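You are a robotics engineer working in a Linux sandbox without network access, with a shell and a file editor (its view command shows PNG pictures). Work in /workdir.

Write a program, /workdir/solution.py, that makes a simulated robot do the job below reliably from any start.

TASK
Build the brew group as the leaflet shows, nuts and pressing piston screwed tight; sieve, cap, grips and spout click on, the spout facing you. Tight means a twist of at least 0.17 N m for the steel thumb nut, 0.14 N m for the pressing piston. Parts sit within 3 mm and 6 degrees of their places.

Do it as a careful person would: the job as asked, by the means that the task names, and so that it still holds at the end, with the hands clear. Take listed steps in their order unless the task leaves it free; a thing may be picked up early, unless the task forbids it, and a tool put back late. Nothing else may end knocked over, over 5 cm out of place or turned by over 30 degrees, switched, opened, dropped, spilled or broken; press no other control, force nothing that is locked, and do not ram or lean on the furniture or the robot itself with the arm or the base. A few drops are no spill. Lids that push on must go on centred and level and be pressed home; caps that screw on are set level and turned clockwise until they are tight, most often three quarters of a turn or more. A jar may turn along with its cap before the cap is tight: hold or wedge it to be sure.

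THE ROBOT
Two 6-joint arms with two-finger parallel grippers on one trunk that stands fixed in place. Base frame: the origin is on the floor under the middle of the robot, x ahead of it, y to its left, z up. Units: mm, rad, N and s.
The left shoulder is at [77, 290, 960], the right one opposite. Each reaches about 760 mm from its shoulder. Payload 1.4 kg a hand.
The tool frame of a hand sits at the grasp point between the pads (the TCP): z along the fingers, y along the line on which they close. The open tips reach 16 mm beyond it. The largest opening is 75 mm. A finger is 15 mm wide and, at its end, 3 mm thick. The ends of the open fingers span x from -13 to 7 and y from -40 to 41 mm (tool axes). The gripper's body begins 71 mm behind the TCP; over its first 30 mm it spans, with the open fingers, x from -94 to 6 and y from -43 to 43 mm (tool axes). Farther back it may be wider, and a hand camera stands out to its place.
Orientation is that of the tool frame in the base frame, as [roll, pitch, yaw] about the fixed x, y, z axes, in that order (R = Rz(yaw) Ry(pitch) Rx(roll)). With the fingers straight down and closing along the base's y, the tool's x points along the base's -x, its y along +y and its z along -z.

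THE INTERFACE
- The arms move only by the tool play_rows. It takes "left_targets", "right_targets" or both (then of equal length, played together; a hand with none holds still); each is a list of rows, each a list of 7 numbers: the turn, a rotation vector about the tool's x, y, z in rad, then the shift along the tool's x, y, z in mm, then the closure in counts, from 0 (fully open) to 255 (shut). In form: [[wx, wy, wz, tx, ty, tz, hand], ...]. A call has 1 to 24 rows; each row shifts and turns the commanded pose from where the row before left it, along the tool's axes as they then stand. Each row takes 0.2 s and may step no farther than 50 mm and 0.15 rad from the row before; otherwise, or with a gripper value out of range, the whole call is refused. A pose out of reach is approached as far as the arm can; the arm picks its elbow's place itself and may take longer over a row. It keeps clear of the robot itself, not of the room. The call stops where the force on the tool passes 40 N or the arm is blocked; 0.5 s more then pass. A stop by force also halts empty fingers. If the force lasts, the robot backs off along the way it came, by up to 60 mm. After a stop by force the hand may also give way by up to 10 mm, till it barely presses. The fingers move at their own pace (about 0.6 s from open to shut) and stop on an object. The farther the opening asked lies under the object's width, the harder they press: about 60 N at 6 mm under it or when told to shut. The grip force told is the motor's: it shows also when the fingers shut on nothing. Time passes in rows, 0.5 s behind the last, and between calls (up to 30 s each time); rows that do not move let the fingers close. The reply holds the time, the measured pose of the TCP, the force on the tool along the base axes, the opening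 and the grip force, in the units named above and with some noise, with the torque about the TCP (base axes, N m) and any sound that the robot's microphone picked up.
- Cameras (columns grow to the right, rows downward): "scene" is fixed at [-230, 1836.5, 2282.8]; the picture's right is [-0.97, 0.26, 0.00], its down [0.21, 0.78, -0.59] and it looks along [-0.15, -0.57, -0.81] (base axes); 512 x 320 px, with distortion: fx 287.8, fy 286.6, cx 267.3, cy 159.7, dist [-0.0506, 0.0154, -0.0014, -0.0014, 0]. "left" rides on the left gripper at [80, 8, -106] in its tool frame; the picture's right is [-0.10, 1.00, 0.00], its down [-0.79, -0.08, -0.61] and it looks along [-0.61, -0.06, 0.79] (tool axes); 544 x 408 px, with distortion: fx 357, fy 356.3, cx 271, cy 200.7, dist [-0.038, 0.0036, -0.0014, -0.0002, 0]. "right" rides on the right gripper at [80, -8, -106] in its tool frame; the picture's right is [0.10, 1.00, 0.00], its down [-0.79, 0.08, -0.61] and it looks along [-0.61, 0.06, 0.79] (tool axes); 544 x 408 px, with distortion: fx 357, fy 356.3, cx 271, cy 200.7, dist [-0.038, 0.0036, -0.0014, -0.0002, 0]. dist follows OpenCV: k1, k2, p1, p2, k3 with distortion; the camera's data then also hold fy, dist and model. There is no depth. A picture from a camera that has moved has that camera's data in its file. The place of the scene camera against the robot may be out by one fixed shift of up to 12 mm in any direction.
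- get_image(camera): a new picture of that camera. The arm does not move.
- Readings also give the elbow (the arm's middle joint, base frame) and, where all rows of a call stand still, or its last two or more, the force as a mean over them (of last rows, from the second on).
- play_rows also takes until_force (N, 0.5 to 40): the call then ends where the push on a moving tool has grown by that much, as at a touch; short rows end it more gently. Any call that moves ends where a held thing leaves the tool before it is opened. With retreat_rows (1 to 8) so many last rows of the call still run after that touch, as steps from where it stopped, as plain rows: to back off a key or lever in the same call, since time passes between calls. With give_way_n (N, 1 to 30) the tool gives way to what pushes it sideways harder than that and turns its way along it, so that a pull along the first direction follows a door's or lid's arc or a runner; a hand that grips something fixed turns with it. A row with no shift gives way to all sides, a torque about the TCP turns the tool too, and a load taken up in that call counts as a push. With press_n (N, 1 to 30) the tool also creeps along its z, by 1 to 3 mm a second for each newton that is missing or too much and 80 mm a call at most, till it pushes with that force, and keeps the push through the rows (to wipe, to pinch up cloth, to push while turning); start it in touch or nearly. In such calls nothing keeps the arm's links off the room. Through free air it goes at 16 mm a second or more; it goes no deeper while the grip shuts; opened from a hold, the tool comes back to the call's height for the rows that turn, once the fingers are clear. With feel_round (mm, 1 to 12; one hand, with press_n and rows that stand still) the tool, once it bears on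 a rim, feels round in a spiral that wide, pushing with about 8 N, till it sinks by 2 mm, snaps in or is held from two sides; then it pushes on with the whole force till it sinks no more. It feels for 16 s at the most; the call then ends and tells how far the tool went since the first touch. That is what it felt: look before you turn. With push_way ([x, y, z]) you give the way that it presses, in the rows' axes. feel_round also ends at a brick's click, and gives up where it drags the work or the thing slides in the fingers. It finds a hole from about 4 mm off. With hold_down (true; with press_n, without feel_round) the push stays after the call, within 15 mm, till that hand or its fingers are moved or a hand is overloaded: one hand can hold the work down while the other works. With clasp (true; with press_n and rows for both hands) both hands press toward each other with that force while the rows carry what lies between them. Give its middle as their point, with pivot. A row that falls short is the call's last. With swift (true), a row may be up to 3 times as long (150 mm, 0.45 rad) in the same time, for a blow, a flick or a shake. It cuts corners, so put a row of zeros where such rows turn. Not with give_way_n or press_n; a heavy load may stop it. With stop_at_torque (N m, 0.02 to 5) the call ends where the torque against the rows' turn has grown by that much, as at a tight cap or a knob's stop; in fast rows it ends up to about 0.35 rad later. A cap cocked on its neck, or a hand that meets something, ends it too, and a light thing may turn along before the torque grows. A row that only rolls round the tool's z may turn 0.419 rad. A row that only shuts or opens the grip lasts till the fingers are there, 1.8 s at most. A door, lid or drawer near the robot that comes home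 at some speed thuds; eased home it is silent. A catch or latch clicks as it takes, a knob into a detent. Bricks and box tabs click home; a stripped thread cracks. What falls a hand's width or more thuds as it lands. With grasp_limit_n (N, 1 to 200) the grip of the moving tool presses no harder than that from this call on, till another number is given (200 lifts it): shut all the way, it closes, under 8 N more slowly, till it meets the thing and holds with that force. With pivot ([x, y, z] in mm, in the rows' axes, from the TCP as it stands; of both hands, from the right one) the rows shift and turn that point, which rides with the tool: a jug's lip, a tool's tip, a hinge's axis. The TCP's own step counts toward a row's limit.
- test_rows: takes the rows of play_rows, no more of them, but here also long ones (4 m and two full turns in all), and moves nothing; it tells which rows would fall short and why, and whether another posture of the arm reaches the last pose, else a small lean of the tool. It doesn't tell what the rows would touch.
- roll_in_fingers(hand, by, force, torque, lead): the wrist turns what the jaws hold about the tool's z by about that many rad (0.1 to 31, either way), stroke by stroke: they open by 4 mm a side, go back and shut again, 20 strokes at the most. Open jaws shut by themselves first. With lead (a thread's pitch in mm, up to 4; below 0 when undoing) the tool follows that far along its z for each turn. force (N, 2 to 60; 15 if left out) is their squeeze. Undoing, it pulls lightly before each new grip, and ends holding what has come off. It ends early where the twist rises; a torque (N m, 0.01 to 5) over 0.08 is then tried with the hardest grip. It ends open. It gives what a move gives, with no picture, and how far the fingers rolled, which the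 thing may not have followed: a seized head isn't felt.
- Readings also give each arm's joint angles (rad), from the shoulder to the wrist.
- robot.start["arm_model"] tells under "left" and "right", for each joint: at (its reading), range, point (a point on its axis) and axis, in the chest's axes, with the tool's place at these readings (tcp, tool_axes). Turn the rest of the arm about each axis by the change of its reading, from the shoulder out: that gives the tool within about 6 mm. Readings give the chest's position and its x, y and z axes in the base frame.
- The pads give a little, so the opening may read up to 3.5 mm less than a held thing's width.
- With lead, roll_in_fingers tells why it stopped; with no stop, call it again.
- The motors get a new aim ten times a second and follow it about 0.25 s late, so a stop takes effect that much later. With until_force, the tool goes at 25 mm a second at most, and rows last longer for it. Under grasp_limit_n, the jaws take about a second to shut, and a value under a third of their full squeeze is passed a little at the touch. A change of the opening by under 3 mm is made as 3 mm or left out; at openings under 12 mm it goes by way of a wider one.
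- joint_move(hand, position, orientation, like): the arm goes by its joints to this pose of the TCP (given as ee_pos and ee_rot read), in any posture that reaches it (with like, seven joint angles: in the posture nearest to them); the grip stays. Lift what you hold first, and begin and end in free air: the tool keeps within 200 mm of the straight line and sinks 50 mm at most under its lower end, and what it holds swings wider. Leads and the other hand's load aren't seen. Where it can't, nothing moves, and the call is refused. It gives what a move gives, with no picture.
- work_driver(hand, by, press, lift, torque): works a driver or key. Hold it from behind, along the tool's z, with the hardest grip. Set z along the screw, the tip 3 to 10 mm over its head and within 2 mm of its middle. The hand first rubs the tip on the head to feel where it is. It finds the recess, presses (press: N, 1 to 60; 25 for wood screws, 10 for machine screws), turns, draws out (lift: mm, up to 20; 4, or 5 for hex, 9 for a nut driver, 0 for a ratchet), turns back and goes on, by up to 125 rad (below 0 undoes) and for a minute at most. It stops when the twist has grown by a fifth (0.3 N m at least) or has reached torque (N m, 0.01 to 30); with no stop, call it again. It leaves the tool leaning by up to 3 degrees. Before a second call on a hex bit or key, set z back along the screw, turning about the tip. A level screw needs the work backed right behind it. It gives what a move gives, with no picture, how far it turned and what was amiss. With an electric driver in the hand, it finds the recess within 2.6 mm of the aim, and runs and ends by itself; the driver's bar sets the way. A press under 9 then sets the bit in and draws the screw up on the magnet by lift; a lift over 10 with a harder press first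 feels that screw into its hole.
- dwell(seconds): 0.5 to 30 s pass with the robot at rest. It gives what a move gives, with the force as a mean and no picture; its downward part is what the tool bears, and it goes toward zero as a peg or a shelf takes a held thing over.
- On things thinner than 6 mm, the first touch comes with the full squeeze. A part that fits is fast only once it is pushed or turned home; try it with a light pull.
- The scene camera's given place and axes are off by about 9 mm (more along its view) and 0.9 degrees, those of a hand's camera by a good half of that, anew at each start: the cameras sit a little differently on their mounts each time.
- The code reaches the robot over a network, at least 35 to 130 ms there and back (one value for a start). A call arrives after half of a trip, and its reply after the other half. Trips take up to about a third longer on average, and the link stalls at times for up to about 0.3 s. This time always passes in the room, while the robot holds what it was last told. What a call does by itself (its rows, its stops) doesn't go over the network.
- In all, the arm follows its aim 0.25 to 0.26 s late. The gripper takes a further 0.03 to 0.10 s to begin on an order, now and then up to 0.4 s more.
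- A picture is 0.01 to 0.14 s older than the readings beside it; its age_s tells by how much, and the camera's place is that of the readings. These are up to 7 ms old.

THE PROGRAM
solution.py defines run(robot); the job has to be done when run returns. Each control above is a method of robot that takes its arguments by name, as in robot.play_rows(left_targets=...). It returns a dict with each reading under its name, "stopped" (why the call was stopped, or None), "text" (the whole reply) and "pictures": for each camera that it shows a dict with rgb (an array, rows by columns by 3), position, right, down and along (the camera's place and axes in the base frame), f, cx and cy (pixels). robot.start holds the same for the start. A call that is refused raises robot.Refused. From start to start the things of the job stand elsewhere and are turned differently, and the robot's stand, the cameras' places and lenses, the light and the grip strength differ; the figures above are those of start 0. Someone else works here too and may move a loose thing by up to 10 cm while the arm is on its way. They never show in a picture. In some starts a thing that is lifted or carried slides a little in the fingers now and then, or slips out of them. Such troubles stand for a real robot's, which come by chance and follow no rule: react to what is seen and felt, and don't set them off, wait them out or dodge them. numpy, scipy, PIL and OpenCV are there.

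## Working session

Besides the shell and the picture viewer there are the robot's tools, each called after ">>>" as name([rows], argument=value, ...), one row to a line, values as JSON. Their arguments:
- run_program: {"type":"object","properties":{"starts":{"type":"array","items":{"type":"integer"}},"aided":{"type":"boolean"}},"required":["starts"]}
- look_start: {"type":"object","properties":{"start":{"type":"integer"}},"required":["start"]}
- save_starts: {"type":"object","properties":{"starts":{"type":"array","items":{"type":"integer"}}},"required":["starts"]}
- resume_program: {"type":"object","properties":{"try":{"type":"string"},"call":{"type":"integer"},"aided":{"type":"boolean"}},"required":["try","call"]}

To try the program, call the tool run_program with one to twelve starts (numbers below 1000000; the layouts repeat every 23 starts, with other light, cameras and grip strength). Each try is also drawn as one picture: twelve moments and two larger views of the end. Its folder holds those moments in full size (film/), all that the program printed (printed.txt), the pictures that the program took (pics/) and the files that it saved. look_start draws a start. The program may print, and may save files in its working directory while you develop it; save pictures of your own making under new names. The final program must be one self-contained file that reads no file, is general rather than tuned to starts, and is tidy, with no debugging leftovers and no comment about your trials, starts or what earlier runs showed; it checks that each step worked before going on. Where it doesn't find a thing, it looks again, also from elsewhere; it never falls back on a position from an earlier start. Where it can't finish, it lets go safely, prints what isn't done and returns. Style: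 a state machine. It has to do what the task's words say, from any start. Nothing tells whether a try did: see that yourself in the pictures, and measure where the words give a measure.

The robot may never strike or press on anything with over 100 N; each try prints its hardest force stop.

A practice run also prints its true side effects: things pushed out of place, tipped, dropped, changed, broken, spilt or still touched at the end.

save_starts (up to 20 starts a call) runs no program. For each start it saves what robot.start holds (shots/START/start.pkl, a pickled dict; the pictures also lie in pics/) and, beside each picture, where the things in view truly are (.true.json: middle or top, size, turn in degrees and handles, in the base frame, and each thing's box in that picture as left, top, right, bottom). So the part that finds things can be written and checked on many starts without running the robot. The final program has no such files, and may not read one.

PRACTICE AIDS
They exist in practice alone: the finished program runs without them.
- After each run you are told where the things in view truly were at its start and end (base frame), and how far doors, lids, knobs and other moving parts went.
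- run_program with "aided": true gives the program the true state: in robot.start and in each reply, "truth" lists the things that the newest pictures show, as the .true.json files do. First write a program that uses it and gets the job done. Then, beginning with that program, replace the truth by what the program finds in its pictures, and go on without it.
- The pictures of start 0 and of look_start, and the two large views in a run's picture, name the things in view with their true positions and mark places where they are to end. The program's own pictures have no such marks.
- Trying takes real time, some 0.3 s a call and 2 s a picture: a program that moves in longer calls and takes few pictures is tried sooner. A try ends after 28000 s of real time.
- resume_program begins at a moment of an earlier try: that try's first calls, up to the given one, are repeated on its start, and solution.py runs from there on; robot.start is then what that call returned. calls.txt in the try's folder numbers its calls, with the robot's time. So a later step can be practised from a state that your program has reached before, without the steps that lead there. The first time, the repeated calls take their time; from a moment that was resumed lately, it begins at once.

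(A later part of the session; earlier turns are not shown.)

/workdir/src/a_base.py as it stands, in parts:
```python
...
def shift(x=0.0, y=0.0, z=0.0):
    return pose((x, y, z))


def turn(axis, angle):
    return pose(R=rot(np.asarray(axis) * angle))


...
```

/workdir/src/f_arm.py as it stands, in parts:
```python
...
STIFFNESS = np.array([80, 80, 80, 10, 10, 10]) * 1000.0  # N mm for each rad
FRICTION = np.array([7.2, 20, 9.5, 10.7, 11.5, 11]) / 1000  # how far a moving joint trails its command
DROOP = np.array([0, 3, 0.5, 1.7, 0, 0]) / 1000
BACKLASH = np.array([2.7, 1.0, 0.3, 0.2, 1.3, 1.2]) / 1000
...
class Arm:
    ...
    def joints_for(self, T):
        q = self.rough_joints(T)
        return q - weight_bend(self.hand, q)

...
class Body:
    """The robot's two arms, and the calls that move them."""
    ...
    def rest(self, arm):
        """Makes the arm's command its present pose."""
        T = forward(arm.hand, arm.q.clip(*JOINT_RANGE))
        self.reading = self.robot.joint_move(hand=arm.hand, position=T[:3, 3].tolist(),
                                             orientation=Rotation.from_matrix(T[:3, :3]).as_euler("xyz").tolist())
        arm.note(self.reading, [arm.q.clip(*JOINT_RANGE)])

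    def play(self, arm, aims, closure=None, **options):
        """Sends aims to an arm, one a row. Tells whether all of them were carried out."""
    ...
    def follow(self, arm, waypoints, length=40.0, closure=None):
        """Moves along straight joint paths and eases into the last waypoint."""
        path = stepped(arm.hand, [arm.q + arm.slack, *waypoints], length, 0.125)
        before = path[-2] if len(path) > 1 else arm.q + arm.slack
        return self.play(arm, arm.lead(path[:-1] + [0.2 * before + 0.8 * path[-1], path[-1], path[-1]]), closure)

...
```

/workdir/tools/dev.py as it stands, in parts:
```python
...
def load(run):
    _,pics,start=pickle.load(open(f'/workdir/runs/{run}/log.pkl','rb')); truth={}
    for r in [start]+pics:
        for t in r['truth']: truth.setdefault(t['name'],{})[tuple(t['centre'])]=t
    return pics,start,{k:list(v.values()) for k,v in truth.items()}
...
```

```bash
cd /workdir && cat tools/dev.py tools/devrun.py tools/tab.py tools/mlog.py tools/mont.py tools/grid.py fitm/common.py solution.py; ls runs pics exp
```

```text
"""dev helpers: loads src/*.py into one namespace"""
import os
os.environ.setdefault('OMP_NUM_THREADS','1'); os.environ.setdefault('OPENBLAS_NUM_THREADS','1')
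import glob,pickle,json,time,sys
for _f in sorted(glob.glob('/workdir/src/*.py')): exec(compile(open(_f).read(),_f,'exec'))
np.set_printoptions(suppress=True,linewidth=170,precision=2)
def camT(d): return pose(d['position'],Rotation.from_matrix(np.c_[d['right'],d['down'],d['along']]).as_matrix())
def toolT(s,h): return pose(s[h+'_ee_pos'],Rotation.from_euler('xyz',s[h+'_ee_rot']).as_matrix())
def overlay(view,sc=2,crop=None,items=None,gamma=0.7,pad=25,size=None,text=None):
    im=(255*(view.picture.rgb[...,::-1]/255.)**gamma).astype(np.uint8); P=[]
    for it in (items if items is not None else [i for i in view.shown if i.weight]):
        e=view.edges(it,3000)
        if len(e[0]): P.append((view.traced(it,e)[1],e[3]))
    x0,y0,x1,y1=0,0,544,408
    if crop is not None:
        c=view.picture.project(apply(inv(chained(view.camera))@chained(crop.links),crop.solid.extremes)).clip(0,[544,408])
        m=(c.min(0)+c.max(0))/2; r=int(max(np.ptp(c,axis=0))/2+pad); x0,y0=int(m[0]-r),int(m[1]-r); x1,y1=x0+2*r,y0+2*r
        im=cv2.copyMakeBorder(im,400,400,400,400,0)[y0+400:y1+400,x0+400:x1+400]
        if size: sc=size/(2*r)
    im=cv2.resize(im,(round((x1-x0)*sc),round((y1-y0)*sc)),interpolation=cv2.INTER_CUBIC)
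    for px,rim in P:
        for p,r in zip(((px-[x0,y0]+0.5)*sc).astype(int),rim):
            if 0<=p[0]<im.shape[1] and 0<=p[1]<im.shape[0]: im[p[1]:p[1]+1+(sc>2.5),p[0]:p[0]+1+(sc>2.5)]=(0,255,0) if r else (255,0,255)
    im=im[::-1,::-1].copy()
    if text: cv2.putText(im,text,(3,13),0,0.45,(0,0,0),3); cv2.putText(im,text,(3,13),0,0.45,(0,255,255),1)
    return im
def sheet(ims,cols,name='/workdir/pics/a.png'):
    ims=list(ims)
    while len(ims)%cols: ims.append(ims[0]*0)
    cv2.imwrite(name,np.vstack([np.hstack(ims[i:i+cols]) for i in range(0,len(ims),cols)]))
def load(run):
    _,pics,start=pickle.load(open(f'/workdir/runs/{run}/log.pkl','rb')); truth={}
    for r in [start]+pics:
        for t in r['truth']: truth.setdefault(t['name'],{})[tuple(t['centre'])]=t
    return pics,start,{k:list(v.values()) for k,v in truth.items()}
def truthT(t): return shift(*t['centre'][:2],t['foot_top_z'][0])@turn(Z,t['yaw']*DEG)
def coarse(view,link,reach=48,rolls=(-6,-4,-2,0,2,4,6),step=3):
    """turn the camera link so that the edges match"""
    best=None; T0=link.T.copy(); E=[(it,view.edges(it,150)) for it in view.shown if it.weight]
    for r in rolls:
        link.T=T0@turn(Z,r*DEG)
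        tr=[view.traced(it,e) for it,e in E if len(e[0])]
        if not tr: link.T=T0; return 0
        px=np.concatenate([t[1] for t in tr]); n=np.concatenate([t[2] for t in tr])
        s,sc=view.best_shift(px,n,reach,step)
        if best is None or sc>best[0]:
            a,b=view.picture.rays([px.mean(0),px.mean(0)+s]); best=sc,link.T@pose(R=swing(b,a))
    link.T=best[1]; return best[0]
def fit_params(build,P,free,views,items,rounds=(3,2,2,1.5,1.5,1.5),psig=1.0):
    """joint fit of shape parameters and links; items: Shown objects that use build(P)"""
    for reach in rounds:
        S=build(P)
        for it in items: it.solid=S
        Sp=[build({**P,k:P[k]+0.01}) for k in free]
        links={id(l):l for v in views for it in v.shown if it.weight for l in v.camera+it.links if l.information is not None}
        slots={k:slice(6*i,6*i+6) for i,k in enumerate(links)}; n=6*len(links); N=n+len(free)
        H=np.zeros((N,N)); g=np.zeros(N); H[n:,n:]=np.eye(len(free))/psig**2*5; tot=[]
        for k,l in links.items(): H[slots[k],slots[k]]+=l.information; g[slots[k]]+=l.information@offset(l.T,l.prior)
        for v in views:
            for it in v.shown:
                if not it.weight: continue
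                e=v.edges(it,2000)
                if len(e[0])<5: continue
                pts,px,nm=v.traced(it,e); miss,clear=v.picture.nearest_edges(px,nm,reach)
                flat=nm*v.picture.f/pts[:,2:]; C=chained(v.camera)
                pulls=np.c_[flat,-(flat*pts[:,:2]).sum(1)/pts[:,2]]@C[:3,:3].T; J=np.zeros((len(miss),N))
                for sg,ch in ((1,it.links),(-1,v.camera)):
                    for l,c in chain_columns(ch,apply(C,pts),pulls): J[:,slots[id(l)]]+=sg*c
                w=it.weight*clear**2/(1+(miss/(0.4*reach))**2)
                if any(it is i for i in items):
                    T=chained(it.links); eye=apply(inv(T),C[:3,3])
                    for k,s in enumerate(Sp):
                        allp=np.concatenate([s.creases[:,0]]+[pc.outline(rows,eye)[0] for pc,rows in s.flanks])
                        d,i=cKDTree(allp).query(e[0]); dp=(allp[i]-e[0])*(d<0.05)[:,None]/0.01
                        J[:,n+k]=((dp@T[:3,:3].T)*pulls).sum(1)
                    tot.append((np.sum(w*miss**2),w.sum()))
                u=np.flatnonzero(abs(J).sum(0)); Ju=J[:,u]; H[np.ix_(u,u)]+=(Ju.T*w)@Ju; g[u]+=(Ju.T*w)@miss
        d=np.linalg.solve(H,g)
        for k,l in links.items(): l.T=nudge(l.T,d[slots[k]])
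        for k,name in enumerate(free): P[name]+=d[n+k]
    sd=np.sqrt(np.diag(np.linalg.inv(H)))[n:]; tot=np.sum(tot,0)
    print('rms %.2f'%np.sqrt(tot[0]/tot[1]),', '.join(f'{k}={P[k]:.2f}'+('?' if s>0.2 else '') for k,s in zip(free,sd)))
    S=build(P)
    for it in items: it.solid=S
    return P
import os
os.environ['OMP_NUM_THREADS']='1'; os.environ['OPENBLAS_NUM_THREADS']='1'
exec(open('/workdir/tools/dev.py').read())
cv2.setNumThreads(1)
import json,glob,collections
rows=collections.defaultdict(list)
for s in range(23):
    seen={}
    for f in glob.glob(f'shots/{s}/pics/*.true.json'):
        for t in json.load(open(f))['things']:
            seen[(t['name'],tuple(t['centre']))]=t
    for t in seen.values():
        rows[t['name']].append((s,t))
for n,l in rows.items():
    print(n, set(tuple(t['size']) for s,t in l), set(k for s,t in l for k in t))
    print('  '+'; '.join(f"{s}:{[int(v) for v in t['centre']]} y{int(t['yaw'])} t{t['tilt']}".replace(', ',',') for s,t in l))
import sys,cv2,numpy as np,pickle
# mlog.py log.pkl cols scale crop prefix...
_,pics,_=pickle.load(open(sys.argv[1],'rb'));cols=int(sys.argv[2]);sc=float(sys.argv[3]);cr=eval(sys.argv[4])
ims=[]
for i,r in enumerate(pics):
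    if not r.get('tag','').startswith(tuple(sys.argv[5:]) or ''): continue
    im=r['pictures'][r['cam']]['rgb'][::-1,::-1,::-1]
    if cr: im=im[cr[1]:cr[3],cr[0]:cr[2]]
    im=(255*(im/255.)**0.75).astype(np.uint8)
    im=cv2.resize(im,None,fx=sc,fy=sc,interpolation=cv2.INTER_CUBIC)
    cv2.putText(im,f"{i} {r.get('tag','')}",(4,14),0,0.5,(0,255,255),1); ims.append(im)
while len(ims)%cols: ims.append(ims[0]*0)
cv2.imwrite('/workdir/pics/a.png',np.vstack([np.hstack(ims[i:i+cols]) for i in range(0,len(ims),cols)]))
import sys,cv2,numpy as np
# usage: mont.py out cols scale files...
out,cols,sc=sys.argv[1],int(sys.argv[2]),float(sys.argv[3])
ims=[]
for f in sys.argv[4:]:
    im=cv2.imread(f)
    if im.shape[0]==408: im=im[::-1,::-1].copy()
    else: im=cv2.resize(im,(544,408))
    im=cv2.resize(im,None,fx=sc,fy=sc,interpolation=cv2.INTER_CUBIC if sc>1 else cv2.INTER_AREA)
    cv2.putText(im,f.split('/')[-1][:-4],(4,14),0,0.5,(0,255,255),1)
    ims.append(im)
while len(ims)%cols: ims.append(ims[0]*0)
cv2.imwrite(out,np.vstack([np.hstack(ims[i:i+cols]) for i in range(0,len(ims),cols)]))
import cv2,numpy as np
def grid(rgb,x0,y0,x1,y1,sc,gamma=0.5,step=20):
    """crop in the rotated picture's coordinates, with ticks"""
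    im=(255*(rgb[::-1,::-1,::-1]/255.)**gamma).astype(np.uint8)[y0:y1,x0:x1]
    im=cv2.resize(im,None,fx=sc,fy=sc,interpolation=cv2.INTER_CUBIC)
    for x in range(-(-x0//step)*step,x1,step):
        for y in range(-(-y0//step)*step,y1,step):
            cv2.drawMarker(im,(int((x-x0+.5)*sc),int((y-y0+.5)*sc)),(0,255,255),cv2.MARKER_CROSS,3)
        cv2.putText(im,str(x),(int((x-x0)*sc)-10,im.shape[0]-3),0,0.35,(0,0,255),1)
    for y in range(-(-y0//step)*step,y1,step): cv2.putText(im,str(y),(0,int((y-y0)*sc)+4),0,0.35,(0,0,255),1)
    return im
import sys; sys.path.insert(0,'/workdir/tools')
from dev import *
MOUNTS=pickle.load(open('/workdir/fitm/mounts.pkl','rb'))
def hand_shown(h,links,w):
    return [Shown(PALM,links,0)]+[Shown(FINGERS[h,s],links+[Link(shift(y=s*w/2))],0) for s in (1,-1)]
def find_mount(h,V):
    M=nominal_mount(h)
    def trace(pic,w,M):
        p,t=finger_outline(h,w); C=inv(M); px=pic.project(apply(C,p)); a=pic.project(apply(C,p+0.05*t))-px
        return px,unit(a[:,::-1]*[1,-1])
    g=np.arange(-12,12.1,1.5); G=np.array(list(itertools.product(g,g,1.6*g))); sc=0
    for pic,w in V:
        p,t=finger_outline(h,w); px,n=trace(pic,w,M)
        PX=pic.project(apply(inv(M),p)[None]-G[:,None]); D=np.c_[n[:,0]**2-n[:,1]**2,2*n[:,0]*n[:,1]]
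        sc=sc+(pic.sample(PX,pic.field(3))*D).sum((1,2))
    M0=M; M=M@pose(G[sc.argmax()])
    for reach in (8,6,4,3,2,1.5,1.5):
        H=np.diag(sigmas((3,3,6),0.3)**-2); g=H@offset(M,M0)
        for pic,w in V:
            px,n=trace(pic,w,M); miss,clear=pic.nearest_edges(px,n,reach)
            J=np.array([((trace(pic,w,nudge(M,e*1e-4))[0]-px)*n).sum(1)/1e-4 for e in np.eye(6)]).T
            wt=pic.inside(px)*clear**2/(1+(miss/(0.4*reach))**2); H=H+(J.T*wt)@J; g=g+(J.T*wt)@miss
        M=nudge(M,np.linalg.solve(H,g))
    return M
def mount_of(run,pics,h):
    st=int(run.split('start')[1])
    if (st,h) not in MOUNTS:
        MOUNTS[st,h]=find_mount(h,[(Picture(r['pictures'][h]),r['state'][h+'_gripper_width']) for r in pics if r['cam']==h][:5])
        pickle.dump(MOUNTS,open('/workdir/fitm/mounts.pkl','wb'))
    return MOUNTS[st,h]
def mkview(run,pics,r,sp=sigmas(15,4),T=None):
    h=r['cam']; M=mount_of(run,pics,h); l=Link((toolT(r['state'],h) if T is None else T)@M,sp)
    v=View(Picture(r['pictures'][h]),[l],hand_shown(h,[l,Link(inv(M))],r['state'][h+'_gripper_width'])); v.r=r; v.M=M; v.run=run
    return v
PB=dict(gx=92,gy=62,gz=12,bx=66,by=30,bz=15,kx=13,ky=13,kz=41,bore=6.25,hx=6,hz=27,hr=3,rx=40,rr=4,rz=140,ur=7.5,uz=40,px0=53,px1=65,py0=20,py1=29.5,pz=36,wall=2.5,lx0=-84,lx1=-5,ly0=-57,ly1=-43)
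def base_solid(P):
    p=type('o',(),P); pcs=[box((-p.gx,p.gx),(-p.gy,p.gy),(0,p.gz)),box((-p.bx,p.bx),(-p.by,p.by),(p.gz,p.bz)),box((-p.kx,p.kx),(-p.ky,p.ky),(p.bz,p.kz))]
    for s in (1,-1):
        pcs+=[rod(p.ur,p.bz,p.uz,shift(s*p.rx)),Turned([(0,p.uz),(p.rr,p.uz),(p.rr,p.rz-2),(p.rr-1.5,p.rz),(0,p.rz)],shift(s*p.rx))]
        for t in (1,-1): pcs+=[box((s*p.px0,s*p.px1),(t*(p.py1-p.wall),t*p.py1),(p.bz,p.pz))]+[box((s*a,s*(a+p.wall)),(t*p.py0,t*(p.py1-p.wall)),(p.bz,p.pz)) for a in (p.px0,p.px1-p.wall)]
    return Solid(pcs,[mouth([0,0,p.kz],Z,p.bore),mouth([p.hx,-p.ky,p.hz],-Y,p.hr),mouth([p.hx,p.ky,p.hz],Y,p.hr),drawn([(p.lx0,p.ly0,p.gz),(p.lx1,p.ly0,p.gz),(p.lx1,p.ly1,p.gz),(p.lx0,p.ly1,p.gz)],Z,2)],spacing=2,grain=30)
PB.update({'gz': 10, 'bx': 65, 'by': 32, 'bz': 14, 'kx': 13, 'ky': 13, 'kz': 39.7, 'bore': 6.3, 'hx': 6.0, 'hz': 26.7, 'hr': 2.75, 'rx': 40, 'rr': 4, 'rz': 140, 'ur': 7.5, 'uz': 40, 'px0': 51, 'px1': 63, 'py0': 20, 'py1': 29.5, 'pz': 36, 'wall': 2.46, 'lx0': -86, 'lx1': -7.1, 'ly0': -58.3, 'ly1': -45.1})
def search(v,it,link,rolls=(-6,-4,-2,0,2,4,6),depths=(-14,0,14),reach=57,top=4):
    T0=link.T.copy(); e=v.edges(it,150); C=[]
    if len(e[0])<30: return 0
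    for r in rolls:
        for d in depths:
            link.T=T0@turn(Z,r*DEG)@shift(z=d); _,px,n=v.traced(it,e); s,sc=v.best_shift(px,n,reach,3)
            a,b=v.picture.rays([px.mean(0),px.mean(0)+s]); C.append((sc,link.T@pose(R=swing(b,a))))
    best=(-1,)
    for sc,T in sorted(C,key=lambda c:-c[0])[:top]:
        link.T=T; fit([v],(8,6,5,4,3,2,2,1.5),250); s=v.support(it)[0]
        if s>best[0]: best=s,link.T
    link.T=best[1]; return best[0]
PB.update(gz=10.2, bx=65.87, by=32.17, bz=13.1, kx=13.1, ky=13.1, kz=39.3, bore=6.21, hx=6.01, hz=26.3, hr=2.58, rx=40.1, rr=3.94, rz=139, ur=7.42, uz=39.9, px0=50.04, px1=62.59, py0=17.12, py1=29.42, pz=36, wall=2.67, lx0=-85.49, lx1=-6.91, ly0=-59.01, ly1=-45.68)
_bs=base_solid
def base_solid(P):
    S=_bs(P); S.creases=S.creases[S.creases[:,0,2]>0.5]; return S
exec(open('/workdir/tools/devrun.py').read())
def run(robot):
    sys.stdout=open('out.txt','w',buffering=1)
    b=Body(robot); rng=np.random.default_rng(1); a=b.arms['left']; b.rest(a); L=[]
    T=shift(330,200,930)@turn(Z,-.3)@turn(Y,np.pi-.1)
    b.follow(a,[a.joints_for(T)]); R=[]
    for d in [1.5]*45+[-1.5]*55:
        b.play(a,[a.aim+d/1000]); R.append((a.aim,a.q))
    E={}
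    for k in range(10):
      for mode in range(3):
        T=shift(rng.uniform(280,400),rng.uniform(100,300),rng.uniform(915,940))@turn(Z,rng.uniform(-1,.5))@turn(Y,np.pi-rng.uniform(0,.4))
        g=a.joints_for(T); b.follow(a,[g])
        amp=[np.linspace(3,1,16)*(-1)**np.arange(16),np.repeat(np.linspace(1.8,.7,11)*(-1)**np.arange(11),2),np.linspace(2,0.8,22)*(-1)**np.arange(22)][mode]
        b.play(a,[g-DROOP+s*FRICTION*[1,-1,1.4,1,1,1] for s in amp]+[g-DROOP]); E.setdefault(mode,[]).append(np.r_[(g-a.q)*1000,np.linalg.norm(a.pose_at(a.q)[:3,3]-T[:3,3])])
    for m in E: print(m,np.mean(E[m],0),np.std(E[m],0))
    pickle.dump(R,open('L.pkl','wb'))
exp:
__pycache__
kin.py
lib0.py

pics:
a.png
a1.png
a2.png
b.png
c.png
d.png

runs:
002_start1
003_start0
004_start1
005_start1
005_start2
005_start3
005_start4
006_start1
006_start12
006_start3
006_start5
006_start8
007_start1
007_start12
007_start14
007_start16
007_start7
007_start9
008_start12
009_start1
010_start1
011_start1
```

View /workdir/start0/pics/000_scene.png

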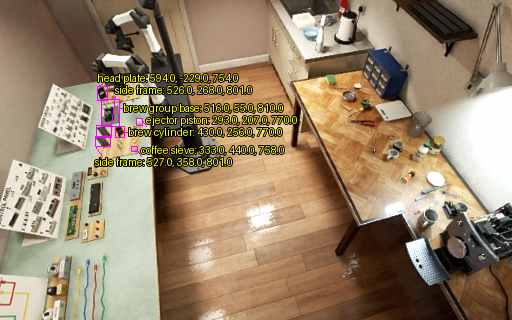

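View /workdir/start0/pics/000_left.png

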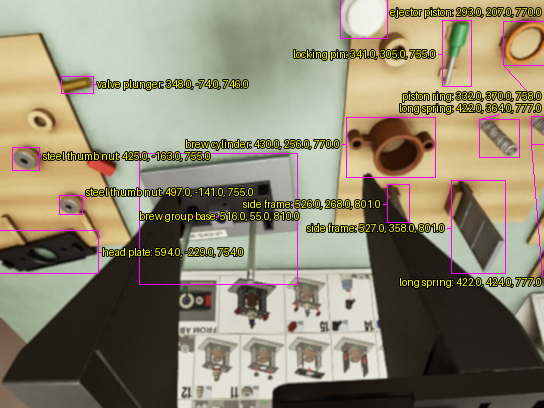

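View /workdir/start0/pics/000_right.png

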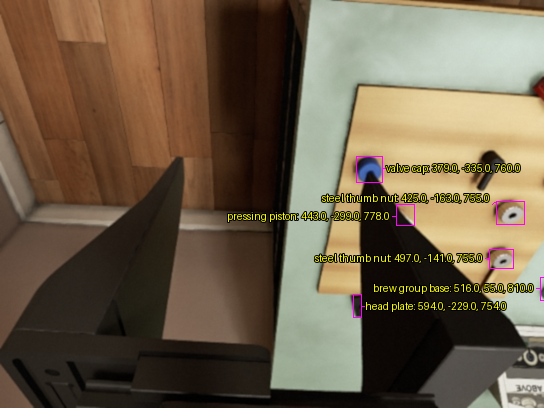

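```bash
cd /workdir && python3 tools/tab.py | cut -c1-900; python3 - <<'E'
import pickle,glob
for f in sorted(glob.glob('runs/00[67]*/log.pkl')):
    _,pics,_=pickle.load(open(f,'rb'))
    import collections
    print(f,len(pics),dict(collections.Counter((r.get('tag','')[:10]) for r in pics)))
E
```

```text
brew group base {(184.0, 124.0, 140.0)} {'name', 'box', 'size', 'centre', 'foot_top_z', 'tilt', 'yaw'}
  0:[516,55,810] y93 t0; 1:[570,60,810] y-83 t0; 2:[544,133,810] y-7 t0; 3:[511,91,810] y-168 t0; 4:[500,126,810] y166 t0; 5:[521,151,810] y50 t0; 6:[590,129,810] y165 t0; 7:[507,104,810] y5 t0; 8:[557,31,810] y-94 t0; 9:[498,22,810] y4 t0; 10:[585,3,810] y-78 t0; 11:[543,93,810] y167 t0; 12:[486,-39,810] y-2 t0; 13:[490,94,810] y12 t0; 14:[556,34,810] y-173 t0; 15:[542,-2,810] y85 t0; 16:[489,-8,810] y-73 t0; 17:[526,109,810] y-59 t0; 18:[510,7,810] y-179 t0; 19:[571,4,810] y2 t0
ejector piston {(38.0, 38.0, 45.0)} {'name', 'box', 'size', 'centre', 'foot_top_z', 'tilt', 'yaw'}
  0:[293,207,770] y35 t0; 1:[414,240,770] y176 t0; 2:[560,503,770] y-165 t0; 3:[334,336,762] y108 t0; 4:[336,258,770] y15 t0; 5:[357,306,770] y-29 t0; 6:[371,357,770] y175 t0; 7:[338,268,762] y-123 t0; 8:[369,239,770] y165 t0; 9:[325,537,754] y-45 t65; 10:[391,218,770] y-112 t0; 11:[442,243,770] y165 t0; 12:[349,44,762] y-129 t0; 13:[386,241,770] y-89 t0; 14:[475,414,770] y-153 t0; 15:[392,238,770] y82 t0; 16:[366,189,770] y-61 t0; 17:[371,231,762] y-91 t0; 18:[295,179,762] y43 t0; 19:[397,257,770] y-63 t0
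locking pin {(14.0, 60.0, 14.0)} {'name', 'box', 'size', 'centre', 'foot_top_z', 'tilt', 'yaw'}
  0:[341,305,755] y-91 t0; 1:[346,317,755] y102 t90; 2:[369,316,755] y-50 t0; 3:[513,503,755] y63 t0; 4:[381,345,755] y-92 t0; 5:[319,390,755] y-22 t0; 6:[518,552,755] y107 t0; 7:[670,256,747] y-164 t0; 8:[611,178,747] y93 t0; 9:[411,406,755] y61 t0; 11:[411,322,755] y120 t0; 12:[328,263,748] y71 t13; 13:[674,343,747] y51 t120; 14:[393,250,755] y-91 t0; 15:[587,390,755] y-63 t0; 16:[397,236,755] y-88 t0; 17:[385,356,755] y-91 t0; 18:[310,282,755] y-115 t0
piston ring {(39.0, 39.0, 6.0)} {'name', 'box', 'size', 'centre', 'foot_top_z', 'tilt', 'yaw'}
  0:[332,370,758] y-91 t0; 1:[369,368,758] y-91 t0; 2:[385,390,758] y-85 t0; 3:[386,405,758] y-90 t0; 4:[373,410,758] y-92 t0; 5:[336,455,758] y-90 t0; 6:[358,448,758] y-84 t0; 7:[386,405,758] y-90 t0; 8:[386,355,758] y-90 t0; 9:[297,297,758] y-85 t0; 10:[357,298,758] y-83 t0; 11:[416,395,758] y-86 t0; 12:[396,271,758] y-91 t0; 13:[384,366,758] y-89 t0; 14:[385,315,758] y-91 t0; 15:[426,305,758] y-88 t0; 16:[385,301,758] y-88 t0; 17:[376,421,758] y-91 t0; 18:[336,355,758] y-90 t0; 19:[421,317,758] y-92 t0
brew cylinder {(96.0, 52.0, 44.0)} {'name', 'box', 'size', 'centre', 'foot_top_z', 'tilt', 'yaw'}
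  0:[430,256,770] y85 t0; 1:[488,246,770] y91 t0; 2:[486,277,770] y84 t0; 3:[495,274,770] y-95 t0; 4:[484,310,770] y-78 t0; 5:[426,355,770] y-90 t0; 6:[468,345,770] y-27 t0; 7:[476,305,770] y-90 t0; 8:[510,279,770] y-84 t0; 9:[399,173,770] y7 t0; 10:[459,209,770] y-83 t0; 11:[513,302,770] y-86 t0; 12:[491,150,770] y-152 t0; 13:[495,282,770] y61 t0; 14:[473,213,770] y-91 t0; 15:[527,176,770] y7 t0; 16:[478,203,770] y-88 t0; 17:[465,320,770] y-91 t0; 18:[426,255,770] y-90 t0; 19:[511,168,770] y-32 t0
long spring {(14.0, 14.0, 58.0)} {'name', 'box', 'size', 'centre', 'foot_top_z', 'tilt', 'yaw'}
  0:[422,364,777] y-91 t0; 0:[422,424,777] y-91 t0; 1:[459,362,777] y-91 t0; 1:[460,422,777] y-91 t0; 2:[470,452,777] y-85 t0; 3:[476,400,777] y-90 t0; 3:[476,460,777] y-90 t0; 4:[463,402,777] y-92 t0; 4:[464,462,777] y-92 t0; 5:[426,450,777] y-90 t0; 6:[448,452,777] y-84 t0; 6:[442,512,777] y-84 t0; 7:[476,400,777] y-90 t0; 7:[476,460,777] y-90 t0; 8:[476,410,777] y-90 t0; 9:[387,299,777] y-85 t0; 9:[383,359,777] y-85 t0; 10:[440,363,777] y-83 t0; 11:[506,397,777] y-86 t0; 11:[501,457,777] y-86 t0; 12:[486,264,777] y-91 t0; 12:[487,324,777] y-91 t0; 13:[475,363,777] y-89 t0; 13:[474,423,777] y-89 t0; 14:[476,368,777] y-91 t0; 15:[516,303,777] y-88 t0; 15:[514,363,777] y-88 t0; 16:[475,298,777] y-88 t0; 16:[473,358,777] y-88 t0; 17:[466,415,777] y-91 t0; 17:[467,475,777] y-91 t0; 18:[426,350,777] y-90 t0; 18:[426,410,777] y-90 t0; 19:[513,369,777] y-92 t0
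side frame {(6.0, 52.0, 106.0)} {'name', 'box', 'size', 'centre', 'foot_top_z', 'tilt', 'yaw'}
  0:[527,358,801] y-91 t0; 0:[526,268,801] y-91 t0; 1:[564,356,801] y-91 t0; 1:[563,266,801] y-91 t0; 2:[580,395,801] y-85 t0; 2:[587,306,801] y-85 t0; 3:[581,395,801] y-90 t0; 3:[581,305,801] y-90 t0; 4:[567,394,801] y-92 t0; 4:[565,304,801] y-92 t0; 5:[531,445,801] y-90 t0; 5:[531,355,801] y-90 t0; 6:[553,459,801] y-84 t0; 6:[562,369,801] y-84 t0; 7:[581,395,801] y-90 t0; 7:[581,305,801] y-90 t0; 8:[581,345,801] y-90 t0; 8:[581,255,801] y-90 t0; 9:[492,303,801] y-85 t0; 9:[500,213,801] y-85 t0; 10:[552,311,801] y-83 t0; 10:[563,221,801] y-83 t0; 11:[611,400,801] y-86 t0; 11:[618,310,801] y-86 t0; 12:[591,257,801] y-91 t0; 12:[590,167,801] y-91 t0; 13:[580,360,801] y-89 t0; 13:[581,270,801] y-89 t0; 14:[579,301,801] y-91 t0; 14:[578,211,801] y-91 t0; 15:[621,301,801] y-88 t0; 15:[623,211,801] y-88 t0; 16:[580,296,801] y-88 t0; 16:[583,207,801] y-88 t0; 17:[571,409,801] y-91 t0; 17:[570,
head plate {(152.0, 56.0, 14.0)} {'name', 'box', 'size', 'centre', 'foot_top_z', 'tilt', 'yaw'}
  0:[594,-229,754] y-75 t9; 1:[626,-251,759] y-103 t16; 2:[587,-111,763] y-72 t6; 3:[609,-97,761] y-31 t7; 4:[583,-81,761] y178 t11; 5:[541,-90,763] y-90 t0; 6:[592,-90,763] y-89 t0; 7:[591,-140,763] y-90 t0; 8:[634,-164,759] y-67 t10; 9:[561,-241,763] y-106 t0; 10:[601,-230,763] y90 t0; 11:[698,-184,755] y78 t16; 12:[591,-290,763] y-90 t0; 13:[633,-101,757] y-64 t7; 14:[615,-291,760] y-71 t10; 15:[635,-233,763] y-86 t0; 16:[649,-150,755] y-97 t17; 17:[628,-228,761] y77 t4; 18:[586,-254,760] y103 t10; 19:[686,-280,760] y21 t10
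valve plunger {(12.0, 12.0, 30.0)} {'name', 'box', 'size', 'centre', 'foot_top_z', 'tilt', 'yaw'}
  0:[348,-74,746] y-172 t90; 1:[516,-364,763] y3 t0; 2:[435,-83,763] y-96 t0; 3:[384,-181,763] y-20 t0; 4:[406,-239,763] y42 t0; 5:[360,-64,763] y105 t0; 6:[382,-193,763] y89 t0; 7:[358,-105,763] y58 t0; 9:[303,-254,763] y143 t0; 11:[475,-45,763] y-44 t0; 12:[736,-328,755] y169 t0; 13:[638,-317,763] y-86 t0; 14:[390,-165,763] y52 t0; 16:[394,-144,763] y57 t0; 17:[391,-267,763] y94 t0; 18:[569,-82,755] y176 t0; 19:[449,-375,763] y-48 t0
coffee sieve {(38.0, 38.0, 7.0)} {'name', 'box', 'size', 'centre', 'foot_top_z', 'tilt', 'yaw'}
  0:[333,440,758] y-91 t0; 1:[370,438,758] y-91 t0; 2:[379,460,758] y-85 t0; 3:[386,475,758] y-90 t0; 4:[375,480,758] y-92 t0; 6:[351,518,758] y-84 t0; 8:[386,425,758] y-90 t0; 9:[292,367,758] y-85 t0; 10:[349,367,758] y-83 t0; 11:[410,465,758] y-86 t0; 12:[398,341,758] y-91 t0; 13:[383,436,758] y-89 t0; 14:[386,385,758] y-91 t0; 15:[423,375,758] y-88 t0; 16:[383,370,758] y-88 t0; 17:[377,491,758] y-91 t0; 18:[336,425,758] y-90 t0; 19:[423,387,758] y-92 t0
steel thumb nut {(25.0, 25.0, 15.0)} {'name', 'box', 'size', 'centre', 'foot_top_z', 'tilt', 'yaw'}
  0:[425,-163,755] y60 t0; 0:[497,-141,755] y-100 t0; 1:[535,-172,755] y-14 t0; 1:[557,-112,755] y-163 t0; 2:[483,-115,755] y86 t0; 2:[494,-173,755] y72 t0; 3:[471,-66,755] y-19 t0; 3:[501,-125,755] y-89 t0; 4:[481,-109,755] y-90 t0; 4:[494,-170,755] y0 t0; 5:[436,-22,755] y-70 t0; 6:[479,-36,755] y-5 t0; 6:[502,-87,755] y-89 t0; 7:[532,-53,755] y42 t0; 7:[524,-153,755] y31 t0; 8:[510,-146,755] y81 t0; 9:[439,-290,755] y-144 t0; 9:[440,-245,755] y-1 t0; 10:[479,-224,755] y33 t0; 10:[531,-225,755] y-4 t0; 11:[503,-133,755] y-127 t0; 12:[480,-200,755] y-121 t0; 12:[521,-244,755] y178 t0; 13:[494,-138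,755] y-107 t0; 13:[492,-206,755] y-33 t0; 14:[473,-193,755] y33 t0; 14:[522,-218,755] y-165 t0; 16:[532,-182,755] y15 t0; 16:[486,-194,755] y-39 t0; 17:[548,-68,755] y90 t0; 17:[553,-149,755] y164 t0; 18:[486,-149,755] y77 t0; 18:[508,-205,755] y-168 t0
pressing piston {(46.0, 46.0, 60.0)} {'name', 'box', 'size', 'centre', 'foot_top_z', 'tilt', 'yaw'}
  0:[443,-299,778] y-153 t0; 1:[509,-309,778] y-23 t0; 2:[491,-224,778] y-96 t0; 5:[422,-231,778] y161 t0; 6:[488,-226,778] y109 t0; 7:[501,-210,778] y-90 t0; 8:[465,-327,778] y115 t0; 9:[494,-370,778] y-174 t0; 10:[525,-305,778] y91 t0; 11:[559,-281,778] y-44 t0; 12:[518,-364,778] y-9 t0; 13:[462,-302,778] y-35 t0; 14:[474,-329,778] y81 t0; 15:[623,-362,778] y23 t0; 16:[474,-378,778] y-163 t0; 17:[511,-205,778] y-95 t0; 18:[462,-311,778] y-18 t0; 19:[543,-345,778] y-121 t0
valve cap {(24.0, 24.0, 24.0)} {'name', 'box', 'size', 'centre', 'foot_top_z', 'tilt', 'yaw'}
  0:[379,-335,760] y-162 t0; 1:[401,-51,752] y144 t0; 2:[359,-128,760] y-119 t0; 3:[385,-233,760] y-75 t0; 4:[432,-184,760] y27 t0; 5:[267,-75,750] y-167 t131; 6:[422,-190,760] y144 t0; 7:[442,-196,760] y136 t0; 8:[390,-325,760] y149 t0; 9:[359,-396,760] y31 t0; 10:[376,-230,760] y80 t0; 12:[410,-439,760] y41 t0; 13:[337,-90,752] y-55 t0; 14:[445,-391,760] y-102 t0; 15:[474,-281,760] y-49 t0; 16:[334,-209,752] y-6 t0; 17:[335,-254,752] y5 t0; 18:[376,-180,760] y-36 t0; 19:[376,-294,752] y112 t85
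coffee spout {(16.0, 40.0, 19.0)} {'name', 'box', 'size', 'centre', 'foot_top_z', 'tilt', 'yaw'}
  2:[353,-276,757] y66 t0; 3:[372,-22,746] y-179 t90; 5:[308,-179,757] y64 t0; 8:[425,-170,757] y70 t0; 10:[426,-355,757] y152 t0; 14:[329,-185,749] y-85 t0; 15:[430,-385,757] y154 t0
release grip {(14.0, 30.0, 15.0)} {'name', 'box', 'size', 'centre', 'foot_top_z', 'tilt', 'yaw'}
  4:[363,-199,755] y11 t0; 5:[305,19,753] y-4 t21; 5:[312,-144,755] y-88 t0; 7:[550,-285,755] y162 t0; 8:[327,-246,747] y11 t90; 10:[532,-384,755] y-66 t0; 10:[374,-286,755] y-20 t0; 11:[639,-25,747] y-31 t90; 15:[497,-138,754] y-7 t27; 15:[432,-196,755] y148 t0; 19:[481,-143,755] y-21 t0
brew group parts board {(270.0, 290.0, 30.0)} {'name', 'box', 'size', 'centre', 'foot_top_z', 'tilt', 'yaw'}
  8:[491,325,755] y-90 t0; 11:[523,373,755] y-86 t0; 19:[525,284,755] y-92 t0
brew group fittings board {(270.0, 290.0, 17.0)} {'name', 'size', 'centre', 'foot_top_z', 'tilt', 'yaw'}
  19:[541,-271,748] y-89 t0
trim ring {(40.0, 40.0, 6.0)} {'name', 'box', 'size', 'centre', 'foot_top_z', 'tilt', 'yaw'}
  19:[631,470,758] y-90 t0
runs/006_start1/log.pkl 19 {'base_0_30': 1, 'base_35_30': 1, 'base_65_30': 1, 'base_0_15': 1, 'rod_0_20': 1, 'cap_36_20': 1, 'cap_36_45': 1, 'cap_36_70': 1, 'pp_-1_15': 1, 'pp_-1_40': 1, 'pp_-1_65': 1, 'plunger_22': 2, 'nut_15_25': 1, 'nut_15_45': 1, 'head_5_25': 1, 'head_5_45': 1, 'head_45_40': 1, 'head_-35_4': 1}
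runs/006_start12/log.pkl 22 {'leaf_-10_3': 2, 'base_-39_5': 1, 'base_1_40': 1, 'base_-79_4': 1, 'ej_-42_20': 1, 'ej_-42_45': 1, 'ej_-42_70': 1, 'ej_8_15': 1, 'cyl_-19_25': 1, 'cyl_-19_45': 1, 'cyl_-69_30': 1, 'ring_-5_35': 1, 'ring_-5_70': 1, 'sieve_7_35': 1, 'sieve_7_70': 1, 'pin_-8_35': 1, 'pin_-8_70': 1, 'pin_62_40': 1, 'frame_-45_': 1, 'frame_35_3': 1, 'frame_-5_5': 1}
runs/006_start3/log.pkl 5 {'spout_42_3': 1, 'spout_42_7': 1, 'spout_-18_': 1, 'spout_102_': 1, 'spout_-58_': 1}
runs/006_start5/log.pkl 19 {'cap_47_70': 1, 'cap_-13_60': 1, 'cap_97_60': 1, 'cap_147_50': 1, 'spout_26_2': 1, 'spout_26_7': 1, 'spout_-44_': 1, 'spout_96_3': 1, 'grip_32_35': 1, 'grip_32_70': 1, 'grip_92_30': 1, 'grip2_52_3': 1, 'grip2_52_7': 1, 'grip2_112_': 1, 'grip2_-8_3': 1, 'head_4_25': 1, 'head_4_45': 1, 'head_54_40': 1, 'head_84_30': 1}
runs/006_start8/log.pkl 6 {'grip_11_25': 1, 'grip_11_70': 1, 'grip_-49_3': 1, 'grip_71_30': 1, 'grip_111_4': 1, 'grip_-89_4': 1}
runs/007_start1/log.pkl 62 {'cal': 52, 'fing': 10}
runs/007_start12/log.pkl 81 {'cal': 52, 'fing': 10, 'gripper_-4': 2, 'gripper_-2': 1, 'gripper_-7': 1, 'gripper': 5, 'head_0_30': 1, 'head_0_50': 1, 'head_35_40': 1, 'head_-35_4': 1, 'grip_80_25': 1, 'grip_20_50': 1, 'grip_50_20': 1, 'rod': 3}
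runs/007_start14/log.pkl 62 {'cal': 52, 'fing': 10}
runs/007_start16/log.pkl 62 {'cal': 52, 'fing': 10}
runs/007_start7/log.pkl 62 {'cal': 52, 'fing': 10}
runs/007_start9/log.pkl 62 {'cal': 52, 'fing': 10}
```

```bash
cd /workdir && python3 tools/mlog.py runs/006_start12/log.pkl 4 0.8 None base_-39 ej_-42_45 cyl_-19_45 ring_-5_35 sieve_7_35 pin_-8_35 frame_-45 leaf_-10_3 && cp pics/a.png pics/b.png && python3 tools/mlog.py runs/006_start1/log.pkl 4 0.8 None cap_36_45 pp_-1_40 plunger_22 nut_15_45 head_5_45 head_45 base_35
```

```text
(no output)
```

View /workdir/pics/b.png

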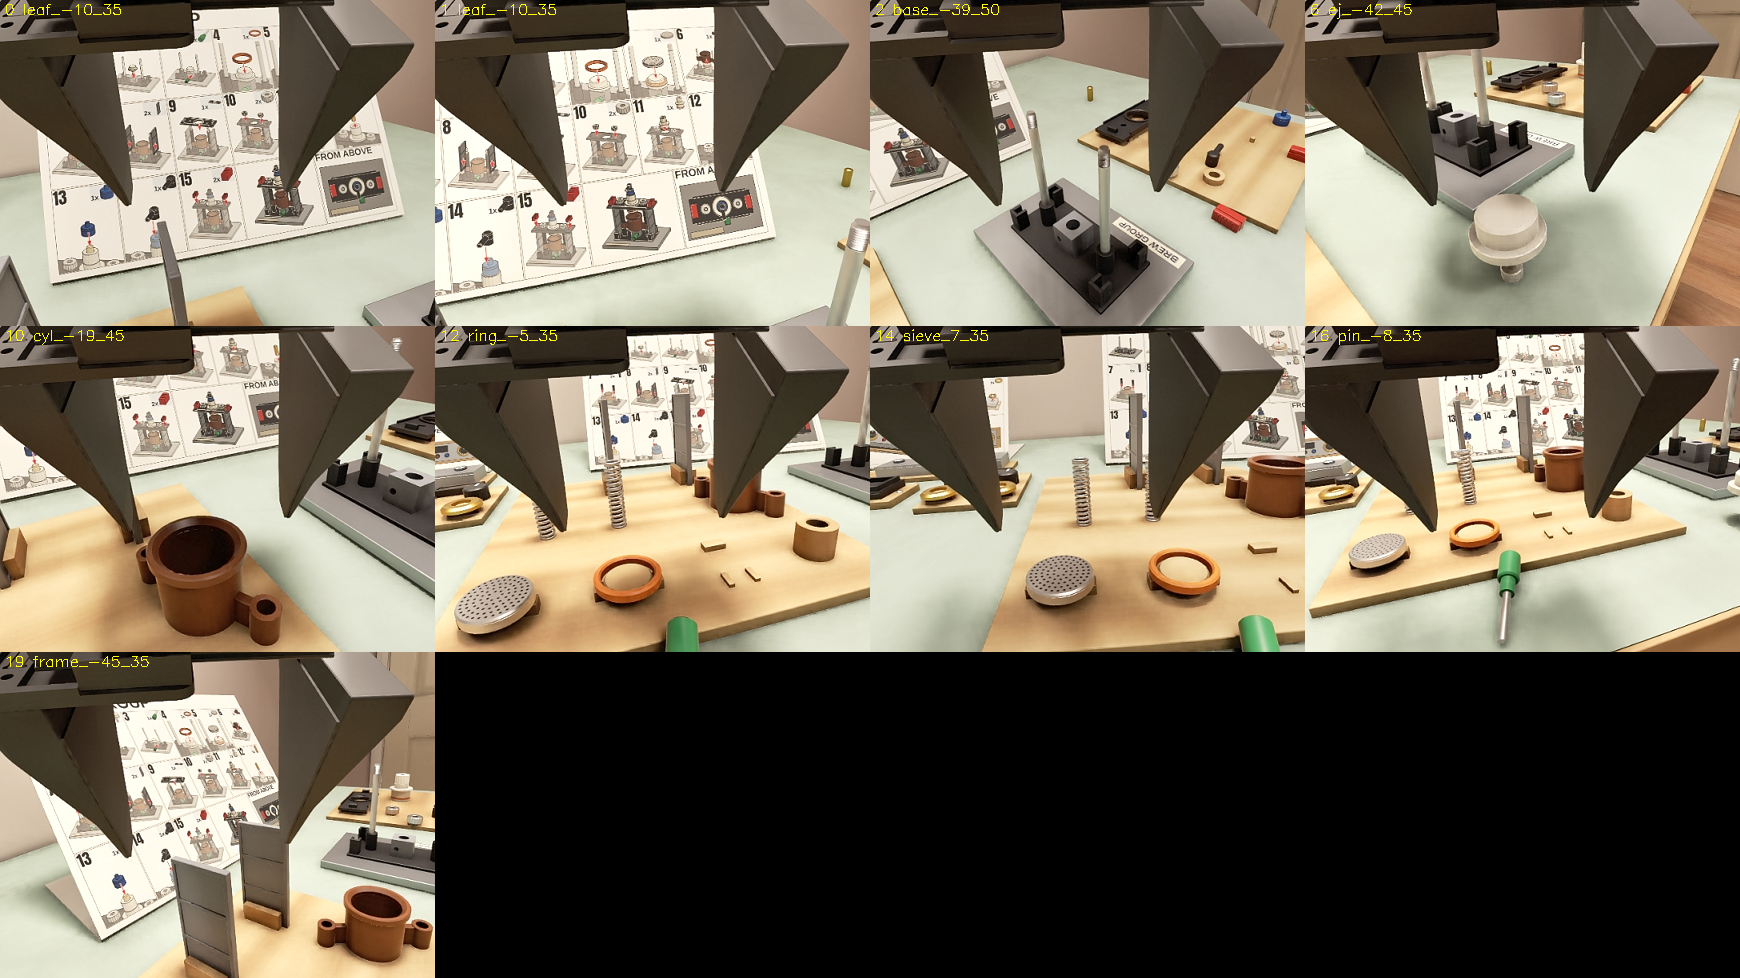

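View /workdir/pics/a.png

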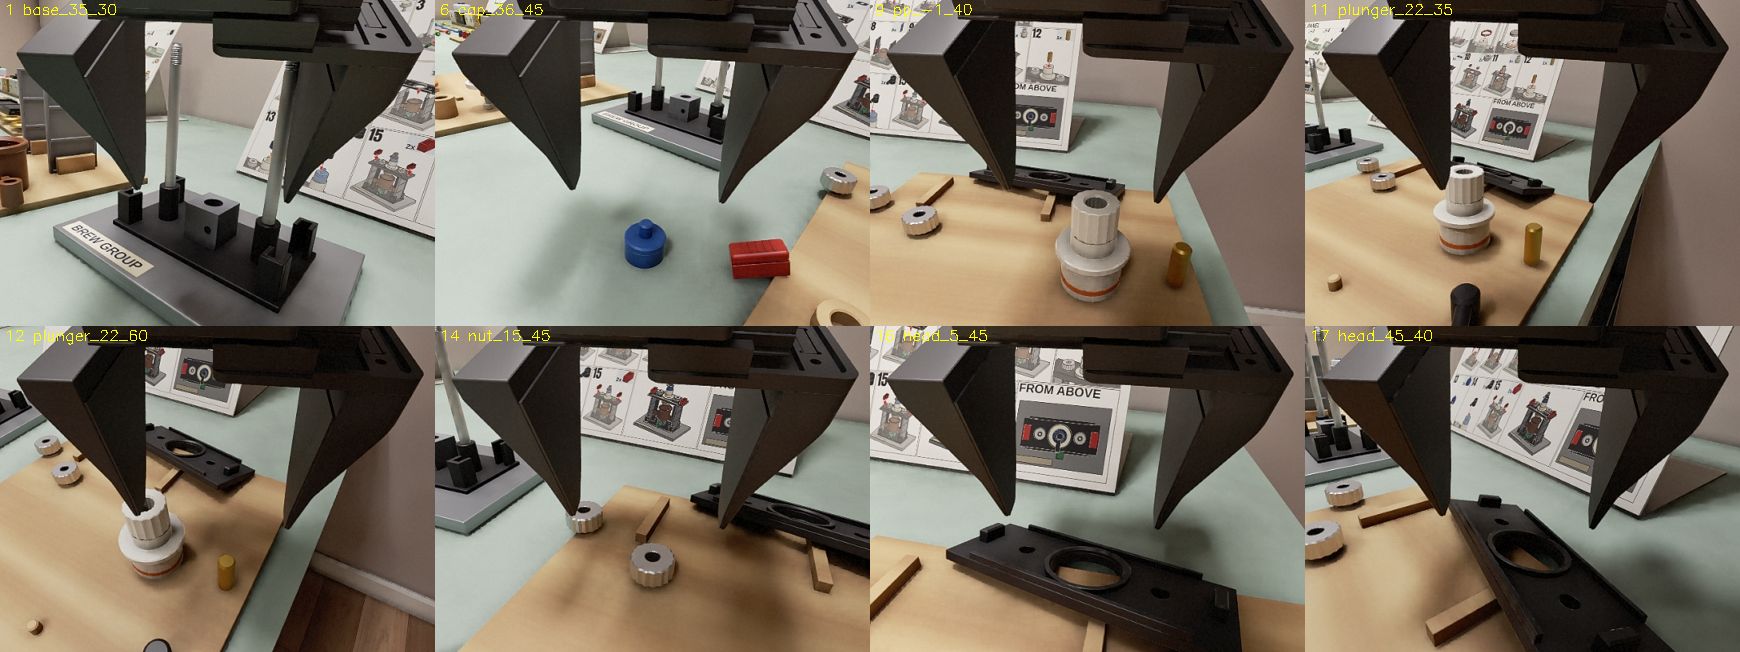

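```bash
cd /workdir && sed -i 's/^FRICTION = np.array(\[7.2, 20, 9.5, 10.7, 11.5, 11\])/FRICTION = np.array([4.5, 17, 11, 8, 8.5, 11])/; s/^DROOP = np.array(\[0, 3, 0.5, 1.7, 0, 0\])/DROOP = np.array([0, 2, 2, 0, 0, 0])/' src/f_arm.py && cat > solution.py <<'E'
exec(open('/workdir/tools/devrun.py').read())
def run(robot):
    sys.stdout=open('out.txt','w',buffering=1)
    b=Body(robot); rng=np.random.default_rng(1); E={}; F=[]
    for h in HANDS:
      a=b.arms[h]; b.rest(a)
      for k in range(5):
        T=shift(rng.uniform(300,400),SIDE[h]*rng.uniform(150,300),rng.uniform(915,940))@turn(Z,rng.uniform(-.5,.5))@turn(Y,np.pi-rng.uniform(0,.4))
        g=a.joints_for(T); q0=a.q; b.follow(a,[g]); F.append((g-a.q)*np.sign(g-q0)*1000)
        b.play(a,[a.q-DROOP]); m=np.array([0,0,0,1,1,0.])
        for mode,pat in enumerate([[30,30,0,0],[30,30,10,6,3,0,0],[45,45,15,0,0],[24,24,0,0]]):
            for it in range(5):
                g=a.q+m*rng.normal(0,.004,6)
                b.play(a,[np.where(m>0,g-FRICTION+p/1000,a.aim) for p in pat]); E.setdefault(mode,[]).append((g-a.q)*1000)
        # shoulder only
        b.play(a,[a.q-DROOP]); q0=a.q; e=np.eye(6)[1]
        b.play(a,[a.aim+e*d/1000 for d in (10,16,19,22,25,28)]); print('down',(a.q-q0)*1000)
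        b.play(a,[a.aim-e*d/1000 for d in (20,35,42,48)]); print('up',(a.q-q0)*1000)
      b.follow(a,[a.joints_for(shift(300,SIDE[h]*330,960)@turn(Y,np.pi))])
    print(np.array(F))
    for m in E:
        e=np.array(E[m]).reshape(-1,5,6); print(m,e.mean((0,1)),e.std((0,1)),'within',np.sqrt(e.var(1,ddof=1).mean(0)))
E
```

```text
(no output)
```

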